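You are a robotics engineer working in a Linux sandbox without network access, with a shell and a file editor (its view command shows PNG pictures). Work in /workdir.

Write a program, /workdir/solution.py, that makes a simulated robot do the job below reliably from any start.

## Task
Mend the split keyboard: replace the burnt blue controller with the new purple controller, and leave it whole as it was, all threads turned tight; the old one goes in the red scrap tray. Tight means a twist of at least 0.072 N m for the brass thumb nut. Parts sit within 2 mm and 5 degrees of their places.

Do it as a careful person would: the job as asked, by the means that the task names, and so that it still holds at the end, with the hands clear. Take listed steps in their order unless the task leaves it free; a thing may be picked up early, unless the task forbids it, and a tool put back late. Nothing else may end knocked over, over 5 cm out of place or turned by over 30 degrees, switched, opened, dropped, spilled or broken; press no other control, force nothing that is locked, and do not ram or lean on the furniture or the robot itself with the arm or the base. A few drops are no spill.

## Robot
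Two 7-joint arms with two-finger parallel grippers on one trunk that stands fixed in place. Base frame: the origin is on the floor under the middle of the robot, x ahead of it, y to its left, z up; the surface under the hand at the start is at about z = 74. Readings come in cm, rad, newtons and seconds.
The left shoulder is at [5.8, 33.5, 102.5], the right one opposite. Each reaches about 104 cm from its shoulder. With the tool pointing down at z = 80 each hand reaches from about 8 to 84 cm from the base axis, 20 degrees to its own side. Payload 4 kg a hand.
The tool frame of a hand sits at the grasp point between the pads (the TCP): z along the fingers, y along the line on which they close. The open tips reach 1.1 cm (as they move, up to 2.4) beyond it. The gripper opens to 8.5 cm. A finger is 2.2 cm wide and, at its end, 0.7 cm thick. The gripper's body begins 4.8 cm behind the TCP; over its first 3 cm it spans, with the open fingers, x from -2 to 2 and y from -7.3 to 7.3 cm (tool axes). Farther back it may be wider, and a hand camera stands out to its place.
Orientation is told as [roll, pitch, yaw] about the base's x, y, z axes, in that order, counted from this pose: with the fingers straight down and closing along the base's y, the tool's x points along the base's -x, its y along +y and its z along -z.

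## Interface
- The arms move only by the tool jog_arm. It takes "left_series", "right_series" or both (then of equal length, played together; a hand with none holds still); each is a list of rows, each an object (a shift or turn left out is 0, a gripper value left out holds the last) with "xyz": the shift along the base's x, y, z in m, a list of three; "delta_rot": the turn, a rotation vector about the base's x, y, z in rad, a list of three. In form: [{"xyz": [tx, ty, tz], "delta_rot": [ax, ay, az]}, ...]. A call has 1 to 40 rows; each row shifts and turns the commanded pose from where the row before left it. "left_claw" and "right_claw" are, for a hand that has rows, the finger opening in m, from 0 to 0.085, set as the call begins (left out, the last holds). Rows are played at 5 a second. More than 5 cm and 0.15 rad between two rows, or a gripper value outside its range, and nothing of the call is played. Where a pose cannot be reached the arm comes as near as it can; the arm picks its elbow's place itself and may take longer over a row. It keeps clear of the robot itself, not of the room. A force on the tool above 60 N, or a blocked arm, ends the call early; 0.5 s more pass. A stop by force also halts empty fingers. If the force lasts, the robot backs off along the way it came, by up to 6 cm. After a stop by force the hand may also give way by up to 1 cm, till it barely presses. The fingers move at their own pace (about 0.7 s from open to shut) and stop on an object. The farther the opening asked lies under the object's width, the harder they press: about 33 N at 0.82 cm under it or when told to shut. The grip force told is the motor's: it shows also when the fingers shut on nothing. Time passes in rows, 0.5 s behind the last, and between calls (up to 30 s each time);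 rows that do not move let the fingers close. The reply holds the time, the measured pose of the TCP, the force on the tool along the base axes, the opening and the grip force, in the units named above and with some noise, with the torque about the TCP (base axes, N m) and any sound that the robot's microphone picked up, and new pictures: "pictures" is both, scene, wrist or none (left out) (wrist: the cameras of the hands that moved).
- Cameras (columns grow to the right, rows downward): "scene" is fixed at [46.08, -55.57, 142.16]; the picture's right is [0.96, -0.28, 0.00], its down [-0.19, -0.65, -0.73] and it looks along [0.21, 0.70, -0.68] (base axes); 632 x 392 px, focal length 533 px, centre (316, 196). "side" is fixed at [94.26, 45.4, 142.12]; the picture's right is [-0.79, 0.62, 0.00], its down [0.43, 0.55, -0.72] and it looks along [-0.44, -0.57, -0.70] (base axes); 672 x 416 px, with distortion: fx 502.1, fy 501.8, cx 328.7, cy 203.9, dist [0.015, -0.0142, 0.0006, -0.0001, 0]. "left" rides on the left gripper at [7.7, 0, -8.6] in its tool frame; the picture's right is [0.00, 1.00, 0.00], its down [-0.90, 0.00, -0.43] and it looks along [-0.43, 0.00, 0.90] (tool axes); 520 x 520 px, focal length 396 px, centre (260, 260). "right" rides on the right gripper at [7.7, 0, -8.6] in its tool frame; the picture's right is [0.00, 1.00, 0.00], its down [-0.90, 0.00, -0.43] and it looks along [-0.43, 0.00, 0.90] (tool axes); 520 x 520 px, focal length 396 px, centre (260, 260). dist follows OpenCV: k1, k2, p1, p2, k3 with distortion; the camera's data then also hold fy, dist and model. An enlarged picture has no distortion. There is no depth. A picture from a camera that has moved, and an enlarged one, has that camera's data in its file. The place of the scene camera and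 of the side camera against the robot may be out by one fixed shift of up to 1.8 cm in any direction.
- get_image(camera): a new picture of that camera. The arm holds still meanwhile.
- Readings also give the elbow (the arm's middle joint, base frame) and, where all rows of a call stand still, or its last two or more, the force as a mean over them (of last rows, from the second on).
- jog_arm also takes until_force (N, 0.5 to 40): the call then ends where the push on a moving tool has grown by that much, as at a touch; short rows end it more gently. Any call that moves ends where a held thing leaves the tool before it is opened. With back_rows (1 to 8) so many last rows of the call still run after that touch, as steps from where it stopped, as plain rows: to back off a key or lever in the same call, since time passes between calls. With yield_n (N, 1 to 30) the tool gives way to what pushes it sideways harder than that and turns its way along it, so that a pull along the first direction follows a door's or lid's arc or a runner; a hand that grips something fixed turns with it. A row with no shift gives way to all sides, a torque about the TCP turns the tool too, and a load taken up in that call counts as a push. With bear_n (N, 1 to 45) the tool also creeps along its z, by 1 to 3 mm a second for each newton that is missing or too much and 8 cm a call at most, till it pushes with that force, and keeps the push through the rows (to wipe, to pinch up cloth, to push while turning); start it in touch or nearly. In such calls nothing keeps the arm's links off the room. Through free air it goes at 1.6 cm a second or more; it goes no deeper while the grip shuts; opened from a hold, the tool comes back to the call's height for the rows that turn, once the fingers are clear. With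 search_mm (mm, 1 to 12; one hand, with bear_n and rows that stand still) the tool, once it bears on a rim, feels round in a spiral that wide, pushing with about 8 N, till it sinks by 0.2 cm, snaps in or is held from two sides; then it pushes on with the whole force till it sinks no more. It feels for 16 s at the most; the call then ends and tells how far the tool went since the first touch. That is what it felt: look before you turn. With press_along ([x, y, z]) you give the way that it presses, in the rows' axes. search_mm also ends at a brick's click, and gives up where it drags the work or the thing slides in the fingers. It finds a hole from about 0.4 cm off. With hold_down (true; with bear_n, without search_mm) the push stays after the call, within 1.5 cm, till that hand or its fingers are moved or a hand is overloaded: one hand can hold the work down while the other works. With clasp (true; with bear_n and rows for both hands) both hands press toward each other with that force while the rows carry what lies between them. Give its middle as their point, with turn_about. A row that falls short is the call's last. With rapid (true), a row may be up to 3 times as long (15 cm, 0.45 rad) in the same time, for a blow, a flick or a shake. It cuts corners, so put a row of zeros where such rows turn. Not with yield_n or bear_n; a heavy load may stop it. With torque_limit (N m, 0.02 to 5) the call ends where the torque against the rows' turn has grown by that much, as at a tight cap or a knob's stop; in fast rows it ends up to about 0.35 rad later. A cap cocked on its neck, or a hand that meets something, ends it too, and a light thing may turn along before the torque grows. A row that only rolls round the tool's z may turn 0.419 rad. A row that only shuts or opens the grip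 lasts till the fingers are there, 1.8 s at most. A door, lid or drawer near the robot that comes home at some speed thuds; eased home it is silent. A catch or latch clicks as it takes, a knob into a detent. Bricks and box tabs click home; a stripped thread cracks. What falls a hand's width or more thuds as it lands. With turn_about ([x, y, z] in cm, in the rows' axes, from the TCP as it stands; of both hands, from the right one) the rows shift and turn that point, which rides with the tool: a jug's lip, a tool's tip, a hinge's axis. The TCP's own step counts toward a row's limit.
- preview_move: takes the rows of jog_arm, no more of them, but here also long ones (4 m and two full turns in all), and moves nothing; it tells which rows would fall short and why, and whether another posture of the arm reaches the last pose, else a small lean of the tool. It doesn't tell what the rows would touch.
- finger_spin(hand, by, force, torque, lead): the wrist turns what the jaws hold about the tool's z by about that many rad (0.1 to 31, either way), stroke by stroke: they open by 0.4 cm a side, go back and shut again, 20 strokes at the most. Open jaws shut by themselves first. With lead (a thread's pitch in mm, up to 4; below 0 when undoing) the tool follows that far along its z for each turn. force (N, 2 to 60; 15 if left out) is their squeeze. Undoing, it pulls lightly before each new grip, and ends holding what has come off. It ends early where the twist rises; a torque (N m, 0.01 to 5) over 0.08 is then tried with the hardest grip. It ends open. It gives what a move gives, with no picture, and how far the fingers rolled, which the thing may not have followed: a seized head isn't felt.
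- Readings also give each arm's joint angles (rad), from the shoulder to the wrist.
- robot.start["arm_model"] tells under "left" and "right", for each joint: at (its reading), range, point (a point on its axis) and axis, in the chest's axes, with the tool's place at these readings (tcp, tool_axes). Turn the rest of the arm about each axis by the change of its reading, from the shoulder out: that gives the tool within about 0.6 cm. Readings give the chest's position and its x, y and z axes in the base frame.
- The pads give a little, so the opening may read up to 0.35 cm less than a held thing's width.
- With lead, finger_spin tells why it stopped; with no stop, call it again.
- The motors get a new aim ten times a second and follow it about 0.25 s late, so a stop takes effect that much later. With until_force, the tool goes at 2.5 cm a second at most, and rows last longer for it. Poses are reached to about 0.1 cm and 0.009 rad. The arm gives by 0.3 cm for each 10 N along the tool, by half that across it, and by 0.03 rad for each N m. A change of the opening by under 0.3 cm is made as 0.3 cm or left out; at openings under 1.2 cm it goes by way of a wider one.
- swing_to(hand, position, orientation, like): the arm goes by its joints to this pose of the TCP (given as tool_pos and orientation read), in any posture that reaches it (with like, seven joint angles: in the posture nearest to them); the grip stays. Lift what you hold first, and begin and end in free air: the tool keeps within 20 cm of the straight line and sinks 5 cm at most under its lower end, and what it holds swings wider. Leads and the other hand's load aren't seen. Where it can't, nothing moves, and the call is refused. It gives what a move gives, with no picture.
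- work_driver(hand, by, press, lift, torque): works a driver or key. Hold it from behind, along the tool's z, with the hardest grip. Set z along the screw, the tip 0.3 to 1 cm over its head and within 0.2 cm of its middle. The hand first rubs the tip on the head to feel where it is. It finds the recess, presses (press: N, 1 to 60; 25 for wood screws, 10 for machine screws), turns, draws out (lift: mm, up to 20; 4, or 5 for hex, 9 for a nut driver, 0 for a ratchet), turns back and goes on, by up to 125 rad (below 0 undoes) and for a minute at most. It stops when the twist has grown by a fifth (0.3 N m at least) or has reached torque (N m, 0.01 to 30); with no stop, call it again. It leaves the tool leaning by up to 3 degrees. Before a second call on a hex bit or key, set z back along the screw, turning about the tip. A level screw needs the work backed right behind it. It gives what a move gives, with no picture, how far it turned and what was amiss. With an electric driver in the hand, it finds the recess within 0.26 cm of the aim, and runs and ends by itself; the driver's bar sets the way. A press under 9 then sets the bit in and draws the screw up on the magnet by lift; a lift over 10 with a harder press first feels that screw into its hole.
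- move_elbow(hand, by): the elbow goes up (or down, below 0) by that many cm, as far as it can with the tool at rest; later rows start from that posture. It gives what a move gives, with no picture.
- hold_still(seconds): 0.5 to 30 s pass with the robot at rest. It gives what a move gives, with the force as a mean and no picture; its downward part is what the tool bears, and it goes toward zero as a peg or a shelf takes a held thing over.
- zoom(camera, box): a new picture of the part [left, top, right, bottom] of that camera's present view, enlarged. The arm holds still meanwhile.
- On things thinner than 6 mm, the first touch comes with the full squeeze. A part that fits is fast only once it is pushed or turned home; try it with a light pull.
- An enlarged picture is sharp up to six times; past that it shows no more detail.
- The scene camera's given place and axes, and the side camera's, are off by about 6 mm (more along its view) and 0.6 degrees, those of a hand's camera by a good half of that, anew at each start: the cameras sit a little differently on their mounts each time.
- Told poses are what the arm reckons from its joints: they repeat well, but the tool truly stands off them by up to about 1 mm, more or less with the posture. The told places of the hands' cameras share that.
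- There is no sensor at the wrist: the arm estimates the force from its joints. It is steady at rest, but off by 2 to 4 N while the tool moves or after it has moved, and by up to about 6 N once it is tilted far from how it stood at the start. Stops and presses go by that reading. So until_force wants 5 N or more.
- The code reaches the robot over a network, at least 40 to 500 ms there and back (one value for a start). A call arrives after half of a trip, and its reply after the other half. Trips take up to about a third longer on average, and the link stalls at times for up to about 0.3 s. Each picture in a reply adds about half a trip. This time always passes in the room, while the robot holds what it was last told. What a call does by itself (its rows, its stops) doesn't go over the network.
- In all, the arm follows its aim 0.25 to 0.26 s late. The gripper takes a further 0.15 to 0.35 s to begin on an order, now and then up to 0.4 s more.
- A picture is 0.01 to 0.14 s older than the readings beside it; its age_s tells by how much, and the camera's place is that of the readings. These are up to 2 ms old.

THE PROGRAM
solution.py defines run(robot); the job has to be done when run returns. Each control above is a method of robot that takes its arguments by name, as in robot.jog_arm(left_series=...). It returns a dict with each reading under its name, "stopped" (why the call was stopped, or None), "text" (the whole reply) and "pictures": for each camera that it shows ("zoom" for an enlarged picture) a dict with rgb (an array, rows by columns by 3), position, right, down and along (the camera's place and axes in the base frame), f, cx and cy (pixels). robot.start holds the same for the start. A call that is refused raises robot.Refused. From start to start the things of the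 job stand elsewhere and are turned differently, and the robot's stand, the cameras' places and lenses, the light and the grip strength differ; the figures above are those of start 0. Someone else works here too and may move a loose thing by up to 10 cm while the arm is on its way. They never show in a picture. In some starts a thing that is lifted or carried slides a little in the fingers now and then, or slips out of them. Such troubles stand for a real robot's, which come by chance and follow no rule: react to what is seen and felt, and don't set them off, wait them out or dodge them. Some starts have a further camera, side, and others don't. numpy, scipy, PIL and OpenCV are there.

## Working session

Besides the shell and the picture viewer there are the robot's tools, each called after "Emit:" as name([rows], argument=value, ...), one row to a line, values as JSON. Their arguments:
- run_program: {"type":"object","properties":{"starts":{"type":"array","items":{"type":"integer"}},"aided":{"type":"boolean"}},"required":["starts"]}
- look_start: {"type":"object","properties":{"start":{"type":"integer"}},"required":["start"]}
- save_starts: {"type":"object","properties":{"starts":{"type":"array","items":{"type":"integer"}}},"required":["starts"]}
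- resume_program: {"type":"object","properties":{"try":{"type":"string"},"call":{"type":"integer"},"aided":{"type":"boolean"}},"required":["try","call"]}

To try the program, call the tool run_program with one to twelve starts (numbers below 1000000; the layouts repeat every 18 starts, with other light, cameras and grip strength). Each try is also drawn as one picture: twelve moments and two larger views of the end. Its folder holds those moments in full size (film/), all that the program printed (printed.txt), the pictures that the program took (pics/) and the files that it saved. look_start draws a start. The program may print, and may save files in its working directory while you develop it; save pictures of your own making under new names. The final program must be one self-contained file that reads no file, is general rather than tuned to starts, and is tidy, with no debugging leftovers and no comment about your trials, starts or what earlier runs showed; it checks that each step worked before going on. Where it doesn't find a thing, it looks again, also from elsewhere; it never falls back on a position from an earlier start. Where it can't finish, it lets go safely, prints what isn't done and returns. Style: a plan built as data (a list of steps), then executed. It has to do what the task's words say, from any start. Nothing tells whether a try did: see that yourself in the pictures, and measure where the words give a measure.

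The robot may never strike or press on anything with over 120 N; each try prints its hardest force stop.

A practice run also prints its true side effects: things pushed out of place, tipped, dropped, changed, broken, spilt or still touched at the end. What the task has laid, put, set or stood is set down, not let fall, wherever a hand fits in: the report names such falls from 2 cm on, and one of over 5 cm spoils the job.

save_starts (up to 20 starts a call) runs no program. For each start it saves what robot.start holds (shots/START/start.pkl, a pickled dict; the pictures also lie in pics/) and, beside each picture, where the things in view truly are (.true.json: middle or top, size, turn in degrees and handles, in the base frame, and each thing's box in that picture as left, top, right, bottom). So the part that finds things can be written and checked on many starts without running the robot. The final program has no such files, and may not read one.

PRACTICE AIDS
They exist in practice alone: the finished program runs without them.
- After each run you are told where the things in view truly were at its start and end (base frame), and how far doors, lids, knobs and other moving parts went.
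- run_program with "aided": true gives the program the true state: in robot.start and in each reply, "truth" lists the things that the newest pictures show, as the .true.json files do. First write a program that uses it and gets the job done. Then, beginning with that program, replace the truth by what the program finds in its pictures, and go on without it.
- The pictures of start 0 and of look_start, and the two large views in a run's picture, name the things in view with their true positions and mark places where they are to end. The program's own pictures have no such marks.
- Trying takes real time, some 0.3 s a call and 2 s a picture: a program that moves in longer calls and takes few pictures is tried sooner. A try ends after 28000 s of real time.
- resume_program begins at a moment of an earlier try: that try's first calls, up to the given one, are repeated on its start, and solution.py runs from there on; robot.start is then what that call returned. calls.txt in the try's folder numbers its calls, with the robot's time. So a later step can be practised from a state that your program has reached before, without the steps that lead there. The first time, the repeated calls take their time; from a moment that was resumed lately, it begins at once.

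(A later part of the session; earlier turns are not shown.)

```bash
cd /workdir; ls dev dev/src runs; cat dev/build.sh; cat dev/src/a_geometry.py dev/src/b_vision.py
```

```text
dev:
base.py
build.sh
cal0.npy
geo.py
hooks.py
mont.py
ringcal.py
src
vt.py

dev/src:
a_geometry.py
b_vision.py
c_parts.py
d_hand.py
e_job.py

runs:
002_start0
003_start0
004_start0
005_start0
006_start0
007_start0
008_start0
009_start0
010_start0
011_start0
012_start0
013_start1
013_start12
013_start14
013_start15
013_start2
013_start22
013_start27
013_start7
#!/bin/bash
# build.sh [final] [extra files...]
cd /workdir
if [ "$1" = final ]; then cat dev/src/*.py > solution.py; else cat dev/src/*.py dev/hooks.py "$@" > solution.py; fi
python -c "import ast;ast.parse(open('/workdir/solution.py').read())" && wc -l solution.py
import itertools
from dataclasses import dataclass

import cv2
import numpy as np
from scipy.optimize import least_squares
from scipy.spatial.transform import Rotation

# ---------------------------------------------------------------- poses (4 x 4, cm and rad)


def pose(x=0.0, y=0.0, z=0.0, roll=0.0, pitch=0.0, yaw=0.0):
    frame = np.eye(4)
    frame[:3, :3] = Rotation.from_euler("xyz", [roll, pitch, yaw]).as_matrix()
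    frame[:3, 3] = x, y, z
    return frame


def steps_to_poses(steps):
    """Turns rows of (shift, rotation vector) into poses."""
    steps = np.array(steps, float)
    frames = np.tile(np.eye(4), steps.shape[:-1] + (1, 1))
    frames[..., :3, :3] = Rotation.from_rotvec(steps[..., 3:]).as_matrix()
    frames[..., :3, 3] = steps[..., :3]
    return frames


def step_between(start, end):
    """The (shift, rotation vector) that leads from one pose to another, in the first one's axes."""
    change = inverse(start) @ end
    return np.r_[change[:3, 3], Rotation.from_matrix(change[:3, :3]).as_rotvec()]


def inverse(frame):
    return np.linalg.inv(frame)


def carry_points(frame, points):
    return np.asarray(points, float) @ frame[..., :3, :3].swapaxes(-1, -2) + frame[..., None, :3, 3]


def shifted(frame, x=0.0, y=0.0, z=0.0):
    return pose(x, y, z) @ frame


def at_height(frame, z):
    return shifted(frame, z=z - frame[2, 3])


def heading(frame):
    return float(np.arctan2(-frame[0, 1], frame[1, 1]))


def wrapped(angle, period=2 * np.pi):
    return (angle + period / 2) % period - period / 2


def apart(first, second):
    return float(np.linalg.norm(first[:2, 3] - second[:2, 3]))


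# ---------------------------------------------------------------- pictures

# Hue from, hue to (degrees in the plane of log R/G and log B/G), least saturation, least brightness.
COLOURS = {
    "red": (-16, 14, 0.45, 35),
    "orange": (-58, -25, 0.5, 50),
    "brass": (-90, -62, 0.45, 45),
    "beige": (-80, -40, 0.085, 100),
    "green": (165, 225, 0.15, 50),
    "purple": (42, 88, 0.3, 35),
    "blue": (98, 155, 0.3, 35),
}


class View:
    """A picture with its camera; `mount` corrects the told camera pose, `gains` the colour cast."""

    def __init__(self, picture, mount, gains):
        self.told = camera_pose(picture)
        self.frame = self.told @ mount
        self.focal = picture["f"]
        self.centre = np.array([picture["cx"], picture["cy"]]) - 0.5
        self.rgb = cv2.GaussianBlur(np.float32(picture["rgb"] * gains), (0, 0), 1.0) + 4

    def project(self, points):
        local = (points - self.frame[:3, 3]) @ self.frame[:3, :3]
        return local[..., :2] / np.maximum(local[..., 2:], 1.0) * self.focal + self.centre

    def on_level(self, pixels, z):
        """Where the rays through these pixels meet the height z."""
        pixels = np.atleast_2d(pixels)
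        rays = np.c_[(pixels - self.centre) / self.focal, np.ones(len(pixels))] @ self.frame[:3, :3].T
        return self.frame[:3, 3] + rays * ((z - self.frame[2, 3]) / rays[:, 2:])

    def shows(self, pixels, margin=3):
        return np.all((pixels >= margin) & (pixels < np.array(self.rgb.shape[1::-1]) - margin), axis=-1)

    def scale_at(self, point):
        """Pixels to a centimetre."""
        return self.focal / max((point - self.frame[:3, 3]) @ self.frame[:3, 2], 1.0)

    def mask(self, colour):
        low, high, vivid, bright = COLOURS[colour]
        logs = np.log(self.rgb)
        red, blue = logs[..., 0] - logs[..., 1], logs[..., 2] - logs[..., 1]
        hue, saturation = np.degrees(np.arctan2(blue, red)), np.hypot(red, blue)
        return ((hue - low) % 360 < high - low) & (saturation > vivid) & (self.rgb.max(axis=2) > bright)

    def from_above(self, image, frame, half_x, half_y, cell):
        """Resamples an image of this view on the xy plane of a pose: rows along x, columns along y."""
        x, y = np.meshgrid(spaced(half_x, cell), spaced(half_y, cell), indexing="ij")
        pixels = self.project(carry_points(frame, np.dstack([x, y, 0 * x])))
        return cv2.remap(np.float32(image), np.float32(pixels), None, cv2.INTER_LINEAR)


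def camera_pose(picture):
    frame = pose(*picture["position"])
    axes = np.array([picture["right"], picture["down"], picture["along"]], float).T
    frame[:3, :3] = Rotation.from_matrix(axes).as_matrix()
    return frame


def spaced(half, step):
    count = int(round(half / step))
    return np.arange(-count, count + 1) * step


# ---------------------------------------------------------------- edge models and their fit
# An edge sample is a row of: place (3), direction (3), tone (3), wall (1). Seen from above, the
# tone (weights on R, G, B) is stronger to the left of the direction. Where the wall below an edge
# faces the camera, the outline runs along the wall's foot.


def samples(points, directions, tone, wall):
    count = len(points)
    return np.c_[points, np.broadcast_to(directions, (count, 3)), np.tile(tone, (count, 1)), np.full(count, wall)]


def line(start, end, tone, wall=0.0, pitch=0.1):
    span = np.subtract(end, start, dtype=float)
    length = np.linalg.norm(span)
    count = max(2, int(length / pitch))
    return samples(start + np.outer((np.arange(count) + 0.5) / count, span), span / length, tone, wall)


def rectangle(x0, x1, half_y, z, tone, wall=0.0, corner=0.06, pitch=0.1):
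    x, y = (x0 + corner, x1 - corner), half_y - corner
    sides = [((x[0], -half_y), (x[1], -half_y)), ((x1, -y), (x1, y)),
             ((x[1], half_y), (x[0], half_y)), ((x0, y), (x0, -y))]
    return np.vstack([line((*start, z), (*end, z), tone, wall, pitch) for start, end in sides])


def circles(centres, radius, tone, wall=0.0, count=8):
    angles = (np.arange(count) + 0.5) * 2 * np.pi / count
    spokes = np.c_[np.cos(angles), np.sin(angles), np.zeros(count)]
    return np.vstack([samples(centre + radius * spokes, np.cross([0, 0, 1], spokes), tone, wall)
                      for centre in np.array(centres, float)])


def outline(model, frame, view):
    """The samples' places in the model's axes, their pixels, and the pixel direction toward the tone."""
    eye = carry_points(inverse(frame), view.frame[None, :3, 3])
    faces_eye = np.sum((eye - model[:, :3]) * np.cross(model[:, 3:6], [0, 0, 1]), axis=-1) > 0
    places = model[:, :3] - (faces_eye * model[:, 9])[..., None] * [0, 0, 1]
    pixels = view.project(carry_points(frame, places))
    along = view.project(carry_points(frame, places + 0.01 * model[:, 3:6])) - pixels
    return places, pixels, along[..., ::-1] * [1, -1] / np.linalg.norm(along, axis=-1, keepdims=True)


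def best_candidate(model, views, frames, blur):
    """Of many poses, the one whose edges lie best on those of the pictures, blurred by `blur` cm."""
    model = model[np.linspace(0, len(model) - 1, min(len(model), 160)).astype(int)]
    scores = np.zeros(len(frames))
    for view in views:
        sigma = max(1.0, blur * view.scale_at(frames[0, :3, 3]))
        logs = cv2.GaussianBlur(np.log(view.rgb), (0, 0), sigma)
        slopes = np.stack([np.gradient(logs, axis=1), np.gradient(logs, axis=0)], axis=2) * sigma
        for first in range(0, len(frames), 500):
            _, pixels, inward = outline(model, frames[first:first + 500], view)
            shown = view.shows(pixels)
            column, row = np.moveaxis(np.rint(pixels * shown[..., None]).astype(int), -1, 0)
            rise = np.einsum("mnac,mna,nc->mn", slopes[row, column], inward, model[:, 6:9])
            scores[first:first + 500] += np.mean(np.tanh(rise / 0.1) * shown, axis=1)
    return frames[np.argmax(scores)]


def match_edges(model, frame, view, reach):
    """Looks for each sample's edge within `reach` pixels; gives the places, and their edges as lines."""
    places, pixels, inward = outline(model, frame, view)
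    offsets = np.arange(-reach - 2.0, reach + 3.0)
    across = np.float32(pixels[:, None] + offsets[:, None] * inward[:, None])
    strips = cv2.remap(view.rgb, across, None, cv2.INTER_LINEAR, borderMode=cv2.BORDER_REPLICATE)
    slopes = (strips[:, 2:] - strips[:, :-2]) / strips.mean(axis=1, keepdims=True)
    rise = np.einsum("nsc,nc->ns", slopes, model[:, 6:9])
    peak = np.argmax(rise[:, 1:-1] * np.exp(-0.5 * (offsets[2:-2] / reach) ** 2), axis=1) + 1
    before, top, after = (rise[np.arange(len(rise)), peak + side] for side in (-1, 0, 1))
    offset = offsets[peak + 1] + np.clip(0.5 * (before - after) / np.minimum(before - 2 * top + after, -1e-6), -1, 1)
    found = (top > 0.05) & view.shows(pixels) & (np.abs(offset) < reach)
    return places[found], inward[found], (np.sum(pixels * inward, axis=1) + offset)[found]


def edge_errors(matches, frame, view):
    places, inward, levels = matches
    return np.sum(view.project(carry_points(frame, places)) * inward, axis=-1) - levels


def refine(model, views, frame, prior, spread):
    """Draws a pose onto the edges, held to `prior` within `spread`; gives it and the share of edges met."""
    spread = np.maximum(spread, 1e-4)
    probes = steps_to_poses(np.vstack([np.zeros(6), 1e-4 * np.eye(6)]))
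    for reach in (10, 10, 8, 8, 6, 5, 4, 3, 3, 3):
        matches = [match_edges(model, frame, view, reach) for view in views]
        for _ in range(3):
            errors = np.hstack([edge_errors(match, frame @ probes, view) for match, view in zip(matches, views)])
            weights = 1 / np.sqrt((1 + (errors[0] / (0.08 * reach ** 2)) ** 2) * max(1.0, errors.shape[1] / 30))
            system = np.vstack([(errors[1:] - errors[0]).T / 1e-4 * weights[:, None], np.diag(1 / spread)])
            wanted = np.r_[-errors[0] * weights, -step_between(prior, frame) / spread]
            frame = frame @ steps_to_poses(np.linalg.lstsq(system, wanted, rcond=None)[0])
    shown = sum(np.sum(view.shows(outline(model, frame, view)[1])) for view in views)
    return frame, np.sum(np.abs(errors[0]) < 2) / max(shown, 0.3 * len(model))


def fit(model, views, guess, spread, step=0.08):
    """The pose of a model within `spread` (shifts and turns in its own axes) of a guess."""
    spread = np.array(spread, float)
    size = np.abs(model[:, :3]).max(axis=0)
    levers = np.r_[1, 1, 1, size[1], size[0], size[:2].max()]
    axes = [spaced(half, step / lever) if half * lever > step else [0] for half, lever in zip(spread, levers)]
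    start = best_candidate(model, views, guess @ steps_to_poses(list(itertools.product(*axes))), step / 2)
    return max((refine(model, views, frame, guess, spread) for frame in (guess, start)), key=lambda found: found[1])
```

```bash
cd /workdir; cat dev/src/c_parts.py dev/src/d_hand.py
```

```text
# ---------------------------------------------------------------- the things of the job
# The keyboard's axes have their origin on the table, midway between the studs; x runs toward the
# USB end, y toward the keys. A part's origin is the middle of its top face (of its circuit board).

DARK, PAD, GOLD = (-0.33, -0.33, -0.33), (0, 1, -0.3), (1, 0.3, -0.8)
RED, GREEN, BLUE, PURPLE = (1, -1, 0), (-1, 1, 0), (-1, 0, 1), (0, -1, 1)
BRASS, BORE, ORANGE, BEIGE = (0.7, 0.3, -1), (0.5, -1.2, 0), (1, 0, -1), (2, 0, -2)

PIN_PITCH = 0.254
PIN_PLACES = [((index - 5.5) * PIN_PITCH, y) for index in range(12) for y in (-0.762, 0.762)]
HEADER_ROW = [(index - 1.5) * PIN_PITCH for index in range(4)]
STUDS = [(-3.2, 1.3), (3.2, -1.3)]
BOARD_TOP, KEY_TOP, STUD_TOP, NUT_TOP = 1.2, 2.08, 4.7, 4.9
THUMB_KEYS = [(-5.5, 2.35), (-4.4, 4.05), (-3.8, 5.85)]
LETTER_KEYS = [(x + row, 4.4 + 1.8 * column) for column, x in enumerate((1.05, 1.25, 1.55, 1.15, 0.65))
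               for row in (-1.7, 0, 1.7)]
SOCKET_RINGS = circles([(0.8 + x, y, 1.63) for x, y in PIN_PLACES], 0.1, GOLD)
HEADER_RINGS = circles([(-1.4, y, 2.59) for y in HEADER_ROW], 0.1, GOLD, count=12)


def moved(model, frame):
    return np.c_[carry_points(frame, model[:, :3]), model[:, 3:6] @ frame[:3, :3].T, model[:, 6:]]


def keyboard_edges():
    key = rectangle(-0.8, 0.8, 0.8, KEY_TOP, ORANGE, 0.3, corner=0.2, pitch=0.3)
    return np.vstack([moved(key, pose(x, y)) for x, y in THUMB_KEYS]
                     + [line((-1.45, 3.55, KEY_TOP), (3.55, 3.55, KEY_TOP), DARK, 0.5, 0.3)]
                     + [line((x - 2.5, y + 0.7, KEY_TOP), (x - 2.5, y - 0.7, KEY_TOP), DARK, 0.5, 0.3)
                        for x, y in LETTER_KEYS[1::3]])


def nut_edges():
    return np.vstack([circles([(0, 0, 0)], 0.2, BORE, count=24), circles([(0, 0, 0)], 0.778, BRASS, 0.79, 67)])


def guard_edges():
    return np.vstack([rectangle(-3.9, 3.9, 1.9, 0, GREEN, corner=0.5, pitch=0.2),
                      circles([(x, y, 0) for x, y in STUDS], -0.25, GREEN, count=16)])


def display_edges():
    return np.vstack([rectangle(-1.9, 1.9, 0.7, 0, RED, 0.12), rectangle(-1.3, 1.7, 0.62, 0.25, GREEN, 0.25)])


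def held_display_edges():
    """What shows between the fingers: the pins, both ends, and the rear part of the sides."""
    x = -1.632
    pins = [line(start, end, GOLD, pitch=0.03) for y in HEADER_ROW for start, end in (
        ((x, y - 0.032, -0.78), (x, y - 0.032, -0.66)), ((x, y + 0.032, -0.66), (x, y + 0.032, -0.78)),
        ((x, y + 0.02, -0.79), (x, y - 0.02, -0.79)))]
    return np.vstack(pins + [
        line((-1.9, 0.6, -0.12), (-1.9, -0.6, -0.12), RED, pitch=0.06),
        line((-1.3, 0.55, 0.25), (-1.3, -0.55, 0.25), GREEN, pitch=0.06),
        line((1.7, -0.55, 0.25), (1.7, 0.55, 0.25), DARK, pitch=0.04),
        line((1.2, -0.7, 0), (1.85, -0.7, 0), RED, pitch=0.04), line((1.85, 0.7, 0), (1.2, 0.7, 0), RED, pitch=0.04)])


def controller_edges(tone, burnt=False):
    pads = [(x, y, 0) for x, y in PIN_PLACES if not burnt or not -1.2 < x < 0.6]
    chip = [] if burnt else [rectangle(-0.75, -0.05, 0.35, 0.1, (0, 0, -1), 0.1)]
    return np.vstack([circles(pads, 0.093, PAD), rectangle(-1.65, 1.65, 0.9, 0, tone, 0.16, corner=0.12)] + chip)


@dataclass(frozen=True, eq=False)
class Fixture:
    """A big thing on the table, and the patch of colour that gives it away."""
    name: str
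    edges: np.ndarray
    colour: str
    patch: np.ndarray       # the patch's pose in the thing's axes, x along its length
    patch_size: tuple


@dataclass(frozen=True, eq=False)
class Part:
    name: str
    colour: str
    edges: np.ndarray
    held_edges: np.ndarray
    size: tuple             # length, width between the fingers, height of the origin over the foot
    grip_at: tuple          # x of the fingers' middle, depth of the fingertips under the origin
    seat: np.ndarray        # its place in the keyboard's axes
    spot: tuple             # where it waits in the spares tray: x, y, height of what bears it
    plug_force: float = 0.0

    @property
    def width(self):
        return self.size[1]

    @property
    def round(self):
        return self.size[0] == self.size[1]


KEYBOARD = Fixture("keyboard", keyboard_edges(), "orange", pose(-4.62, 4.1, KEY_TOP, yaw=1.12), (5.9, 2.4))
SPARES = Fixture("spares tray", rectangle(-8.5, 8.5, 10.5, 1.2, BEIGE, 1.2, corner=1.2, pitch=0.4),
                 "beige", pose(z=0.8, yaw=np.pi / 2), (21.0, 17.0))
SCRAP = Fixture("scrap tray", rectangle(-4.5, 4.5, 5.5, 2.2, RED, 2.2, corner=1.2, pitch=0.3),
                "red", pose(z=1.5, yaw=np.pi / 2), (11.4, 9.6))
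TRAY_FLOOR, RAIL_TOP = 0.4, 1.15

NEAR_NUT, FAR_NUT = (
    Part(name, "brass", nut_edges(), nut_edges(), (1.56, 1.56, 1.1), (0, 0.95), pose(*stud, NUT_TOP), spot)
    for name, stud, spot in zip(("near thumb nut", "far thumb nut"), STUDS,
                                ((4.0, 6.0, TRAY_FLOOR), (4.0, 1.0, TRAY_FLOOR))))
GUARD = Part("guard", "green", guard_edges(), guard_edges(), (7.8, 3.8, 0.3), (0, 0.65),
             pose(z=3.8), (2.45, -6.16, RAIL_TOP))
DISPLAY = Part("display", "red", display_edges(), held_display_edges(), (3.8, 1.4, 0.79), (-0.85, 0.52),
               pose(0.2, 0, 3.0), (-3.6, -1.0, TRAY_FLOOR), plug_force=27)
OLD_CONTROLLER, NEW_CONTROLLER = (
    Part(name, colour, edges, edges, (3.3, 1.8, 0.81), (0, 0.3), pose(0.8, 0, 2.04), spot, plug_force=34)
    for name, colour, edges, spot in (
        ("burnt controller", "blue", controller_edges(BLUE, burnt=True), (-3.8, -6.5, TRAY_FLOOR)),
        ("new controller", "purple", controller_edges(PURPLE), (-3.5, 6.0, TRAY_FLOOR))))


def patches(views, colour, frame, half, cell, bridge):
    """Patches of a colour on the level of a pose, within `half` of it: pose (x along it), length, width."""
    seen = np.max([view.from_above(view.mask(colour), frame, half, half, cell) for view in views], axis=0) > 0.5
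    reach = 2 * int(bridge / cell / 2) + 1
    seen = cv2.morphologyEx(np.uint8(seen), cv2.MORPH_CLOSE, cv2.getStructuringElement(cv2.MORPH_ELLIPSE, (reach, reach)))
    found = []
    for contour in cv2.findContours(seen, cv2.RETR_EXTERNAL, cv2.CHAIN_APPROX_SIMPLE)[0]:
        corners = (cv2.boxPoints(cv2.minAreaRect(contour))[:, ::-1] - len(seen) // 2) * cell
        short, long = sorted(np.diff(corners[:3], axis=0), key=np.linalg.norm)
        place = frame @ pose(*corners.mean(axis=0), yaw=wrapped(np.arctan2(long[1], long[0]), np.pi))
        found.append((place, np.linalg.norm(long) + cell, np.linalg.norm(short) + cell))
    return found


def recognise(fixture, views, table):
    """A fixture's pose in pictures of the whole table, or None."""
    found = []
    for place, *size in patches(views, fixture.colour, pose(60, 0, table + fixture.patch[2, 3]), 55, 0.15, 0.6):
        if np.allclose(size, fixture.patch_size, rtol=0.15, atol=0.8):
            guesses = [place @ pose(yaw=turn) @ inverse(fixture.patch) for turn in (0, np.pi)]
            found += [fit(fixture.edges, views, guess, (0.9, 0.9, 0, 0, 0, 0.15), step=0.3) for guess in guesses
                      if fixture is KEYBOARD or abs(heading(guess)) <= np.pi / 2]
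    frame, share = max(found, key=lambda result: result[1], default=(None, 0))
    return frame if share > 0.4 else None


class KeyTracker:
    """Follows the keyboard by the letters on its keys, as they looked when its pose was well known."""
    CELL, LETTER, RANGE = 0.03, 0.66, 0.75

    def __init__(self, view, keyboard):
        self.letters = [(key, self.cut(view, keyboard, key, self.LETTER)) for key in THUMB_KEYS[1:] + LETTER_KEYS]

    def cut(self, view, keyboard, key, half):
        return view.from_above(view.rgb[..., 1], keyboard @ pose(*key, KEY_TOP), half, half, self.CELL)

    def shifts(self, view, keyboard):
        for key, letter in self.letters:
            scores = cv2.matchTemplate(self.cut(view, keyboard, key, self.LETTER + self.RANGE), letter,
                                       cv2.TM_CCOEFF_NORMED)
            row, column = np.add(np.unravel_index(np.argmax(scores[1:-1, 1:-1]), np.subtract(scores.shape, 2)), 1)
            if scores[row, column] > 0.85 and letter.min() > 0:
                fine = [0.5 * (before - after) / min(before - 2 * top + after, -1e-6) for before, top, after in
                        (scores[row - 1:row + 2, column], scores[row, column - 1:column + 2])]
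                yield (*key, *((np.add((row, column), fine) - len(scores) // 2) * self.CELL))

    def follow(self, view, keyboard):
        """The keyboard's pose now, or None if it is not near the pose given."""
        for _ in range(3):
            shifts = np.array(list(self.shifts(view, keyboard)))
            if len(shifts) < 4:
                return None
            x, y, dx, dy = shifts.T
            result = least_squares(lambda p: np.r_[p[0] - p[2] * y - dx, p[1] + p[2] * x - dy], np.zeros(3),
                                   loss="soft_l1", f_scale=0.01)
            keyboard = keyboard @ pose(*result.x[:2], yaw=result.x[2])
        return keyboard if np.sum(np.hypot(*result.fun.reshape(2, -1)) < 0.04) >= 4 else None


# ---------------------------------------------------------------- the hand and its camera


class Trouble(Exception):
    """A step did not work as it should; it may be tried again."""


def fingertip_reach(gap):
    return float(np.interp(gap, (2.6, 3.8, 5.0, 8.5), (2.4, 2.27, 2.08, 1.07)))


class Hand:
    """An arm. Its pose lies midway between the pads: z away from the fingertips, y along the closing line."""
    OPEN, ROW_TURN, ROW_ROLL, MOST_YAW = 8.5, 0.14, 0.41, 1.1

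    def __init__(self, robot, side):
        self.robot, self.side, self.reply = robot, side, robot.start
        self.middle = np.eye(4)
        self.wrist_zero = self.reading("joint angles")[-1] - heading(self.pose)
        self.anchor()

    def reading(self, name):
        return self.reply[f"{self.side}_{name}"]

    @property
    def pose(self):
        return pose(*self.reading("tool_pos"), *self.reading("orientation")) @ self.middle

    def holds(self, width):
        return abs(self.reading("finger_gap") - width) < 0.25 and self.reading("grip_force") > 5

    def anchor(self):
        """Takes the measured pose for the commanded one; the yaw counts whole turns of the wrist."""
        self.aim = self.pose
        wrist = self.reading("joint angles")[-1] - self.wrist_zero
        self.yaw = wrist + wrapped(heading(self.aim) - wrist)

    def between(self, start, goal, pace):
        """Poses a row apart on the straight way to a goal, turning the way that the wrist has room for."""
        turn = wrapped(heading(goal) - heading(start))
        if abs(turn) > 0.2:
            turn = self.MOST_YAW - (self.MOST_YAW - heading(goal)) % (2 * np.pi) - self.yaw
        lean = step_between(pose(yaw=turn) @ start, goal)[3:]
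        shift = goal[:3, 3] - start[:3, 3]
        count = int(np.ceil(max(1, np.linalg.norm(shift) / pace, (abs(turn) + np.linalg.norm(lean)) / self.ROW_TURN)))
        parts = np.arange(1, count + 1) / count
        frames = np.array([pose(yaw=turn * part) @ start @ steps_to_poses([0, 0, 0, *lean * part]) for part in parts])
        frames[:, :3, 3] = start[:3, 3] + np.outer(parts, shift)
        return list(frames)

    def rows(self, frames):
        tools = np.array([self.aim] + frames) @ inverse(self.middle)
        turns = Rotation.from_matrix(tools[1:, :3, :3] @ tools[:-1, :3, :3].swapaxes(1, 2)).as_rotvec()
        return [{"xyz": (shift / 100).tolist(), "delta_rot": turn.tolist()}
                for shift, turn in zip(np.diff(tools[:, :3, 3], axis=0), turns)]

    def play(self, frames, claw=None, **options):
        """Runs through poses, a row each; gives the reason for a stop, or None."""
        if claw is not None:
            options[f"{self.side}_claw"] = claw / 100
        for first in range(0, len(frames), 40):
            batch = frames[first:first + 40]
            self.reply = self.robot.jog_arm(**{f"{self.side}_series": self.rows(batch)}, **options)
            self.yaw += np.sum(wrapped(np.diff([heading(frame) for frame in [self.aim] + batch])))
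            self.aim = batch[-1]
            if self.reply["stopped"]:
                break
        miss = step_between(self.aim, self.pose)
        if self.reply["stopped"] or np.linalg.norm(miss[:3]) > 0.25 or np.linalg.norm(miss[3:]) > 0.04:
            self.anchor()
        return self.reply["stopped"]

    def follow(self, frames, claw=None):
        stopped = self.play(frames + frames[-1:], claw)
        if stopped:
            raise Trouble(f"the move was stopped: {stopped}")

    def move(self, goal, pace=3.0, claw=None):
        self.follow(self.between(self.aim, goal, pace), claw)

    def lift(self, by, pace=1.0):
        self.move(shifted(self.aim, z=by), pace)

    def set_claw(self, claw):
        self.follow([self.aim] * 4, claw)

    def settle(self, goal):
        """Moves to a pose and corrects what the joints' friction leaves over."""
        self.move(goal, pace=1.0)
        for _ in range(4):
            miss = step_between(self.pose, goal)
            if np.abs(miss[:2]).max() < 0.025 and abs(miss[2]) < 0.05 and np.abs(miss[3:]).max() < 0.012:
                return
            self.move(self.aim @ steps_to_poses(0.8 * miss))
        if np.abs(step_between(self.pose, goal)[:3]).max() > 0.2:
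            raise Trouble("the hand does not get to its place")

    def lower(self, by, force=6, pace=0.08):
        """Goes straight down until the push has grown by `force`; tells whether it has."""
        stopped = self.play(self.between(self.aim, shifted(self.aim, z=-by), pace), until_force=force)
        if stopped and "force" not in stopped:
            raise Trouble(f"the move was stopped: {stopped}")
        return bool(stopped)

    def roll(self, angle, claw):
        """Sets the fingers, then rolls the wrist alone."""
        count = int(np.ceil(abs(angle) / self.ROW_ROLL))
        tool = self.aim @ inverse(self.middle)
        self.follow([self.aim] * 3 + [tool @ pose(yaw=angle * (row + 1) / count) @ self.middle for row in range(count)],
                    claw)

    def spin(self, **arguments):
        self.reply = self.robot.finger_spin(hand=self.side, **arguments)
        self.anchor()
        return self.reply["stopped"] or ""

    def reaches(self, *goals):
        frames = [self.aim]
        for goal in goals:
            frames += self.between(frames[-1], goal, 30.0)[2::3] + [goal]
        return self.robot.preview_move(**{f"{self.side}_series": self.rows(frames[1:])})


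class Camera:
    """A hand's camera."""

    def __init__(self, robot, hand):
        self.robot, self.hand = robot, hand
        self.lens = robot.start["pictures"][hand.side]
        self.on_tool = inverse(hand.pose) @ camera_pose(self.lens)
        self.mount, self.gains = np.eye(4), np.ones(3)

    def picture(self):
        return self.robot.get_image(camera=self.hand.side)["pictures"][self.hand.side]

    def balance(self, pictures):
        """Takes the table, which fills most of these pictures, for grey."""
        grey = np.median(np.vstack([picture["rgb"][:300].reshape(-1, 3) for picture in pictures]), axis=0)
        self.gains = grey.mean() / grey

    def view(self, picture):
        return View(picture, self.mount, self.gains)

    def wide(self):
        return self.view(self.picture())

    def close(self, target, half):
        """An enlarged view of what lies within `half` cm of a pose."""
        local = (inverse(self.hand.pose @ inverse(self.hand.middle) @ self.on_tool @ self.mount) @ target)[:3, 3]
        scale, size = self.lens["f"] / max(local[2], 1.0), min(self.lens["rgb"].shape[:2])
        reach = int(np.clip(half * scale, size / 12, size / 2))
        column, row = (int(np.clip(middle + scale * offset, reach, size - reach))
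                       for middle, offset in zip((self.lens["cx"], self.lens["cy"]), local))
        box = [column - reach, row - reach, column + reach, row + reach]
        return self.view(self.robot.zoom(camera=self.hand.side, box=box)["pictures"]["zoom"])

    def hand_pose(self, view):
        return view.told @ inverse(self.on_tool) @ self.hand.middle

    def calibrate(self, views, keyboard):
        """Finds the mount's error and the keyboard's pose from views of both nuts; the height is known."""
        edges, marks = nut_edges(), []
        for view, stud in itertools.product(views, STUDS):
            frame, share = fit(edges, [view], keyboard @ pose(*stud, NUT_TOP), (1, 1, 0, 0, 0, 0))
            if share > 0.5:
                marks.append((view, pose(*stud, NUT_TOP), view.project(frame[:3, 3])))
        if len(marks) < 2 * len(views) - 2:
            raise Trouble("the thumb nuts don't show clearly")

        def errors(guess):
            found = []
            for view, nut, pixel in marks:
                view.frame = view.told @ steps_to_poses(guess[:6])
                point = (keyboard @ pose(*guess[6:8], yaw=guess[8]) @ nut)[:3, 3]
                found += list((view.project(point) - pixel) / view.scale_at(point) / 0.01)
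            return np.r_[found, guess[:3] / 0.4, guess[3:6] / 0.008]

        result = least_squares(errors, np.zeros(9), loss="soft_l1")
        if np.percentile(np.abs(result.fun[:-6]), 85) > 4:
            raise Trouble("the views of the thumb nuts disagree")
        self.mount = steps_to_poses(result.x[:6])
        return keyboard @ pose(*result.x[6:8], yaw=result.x[8])
```

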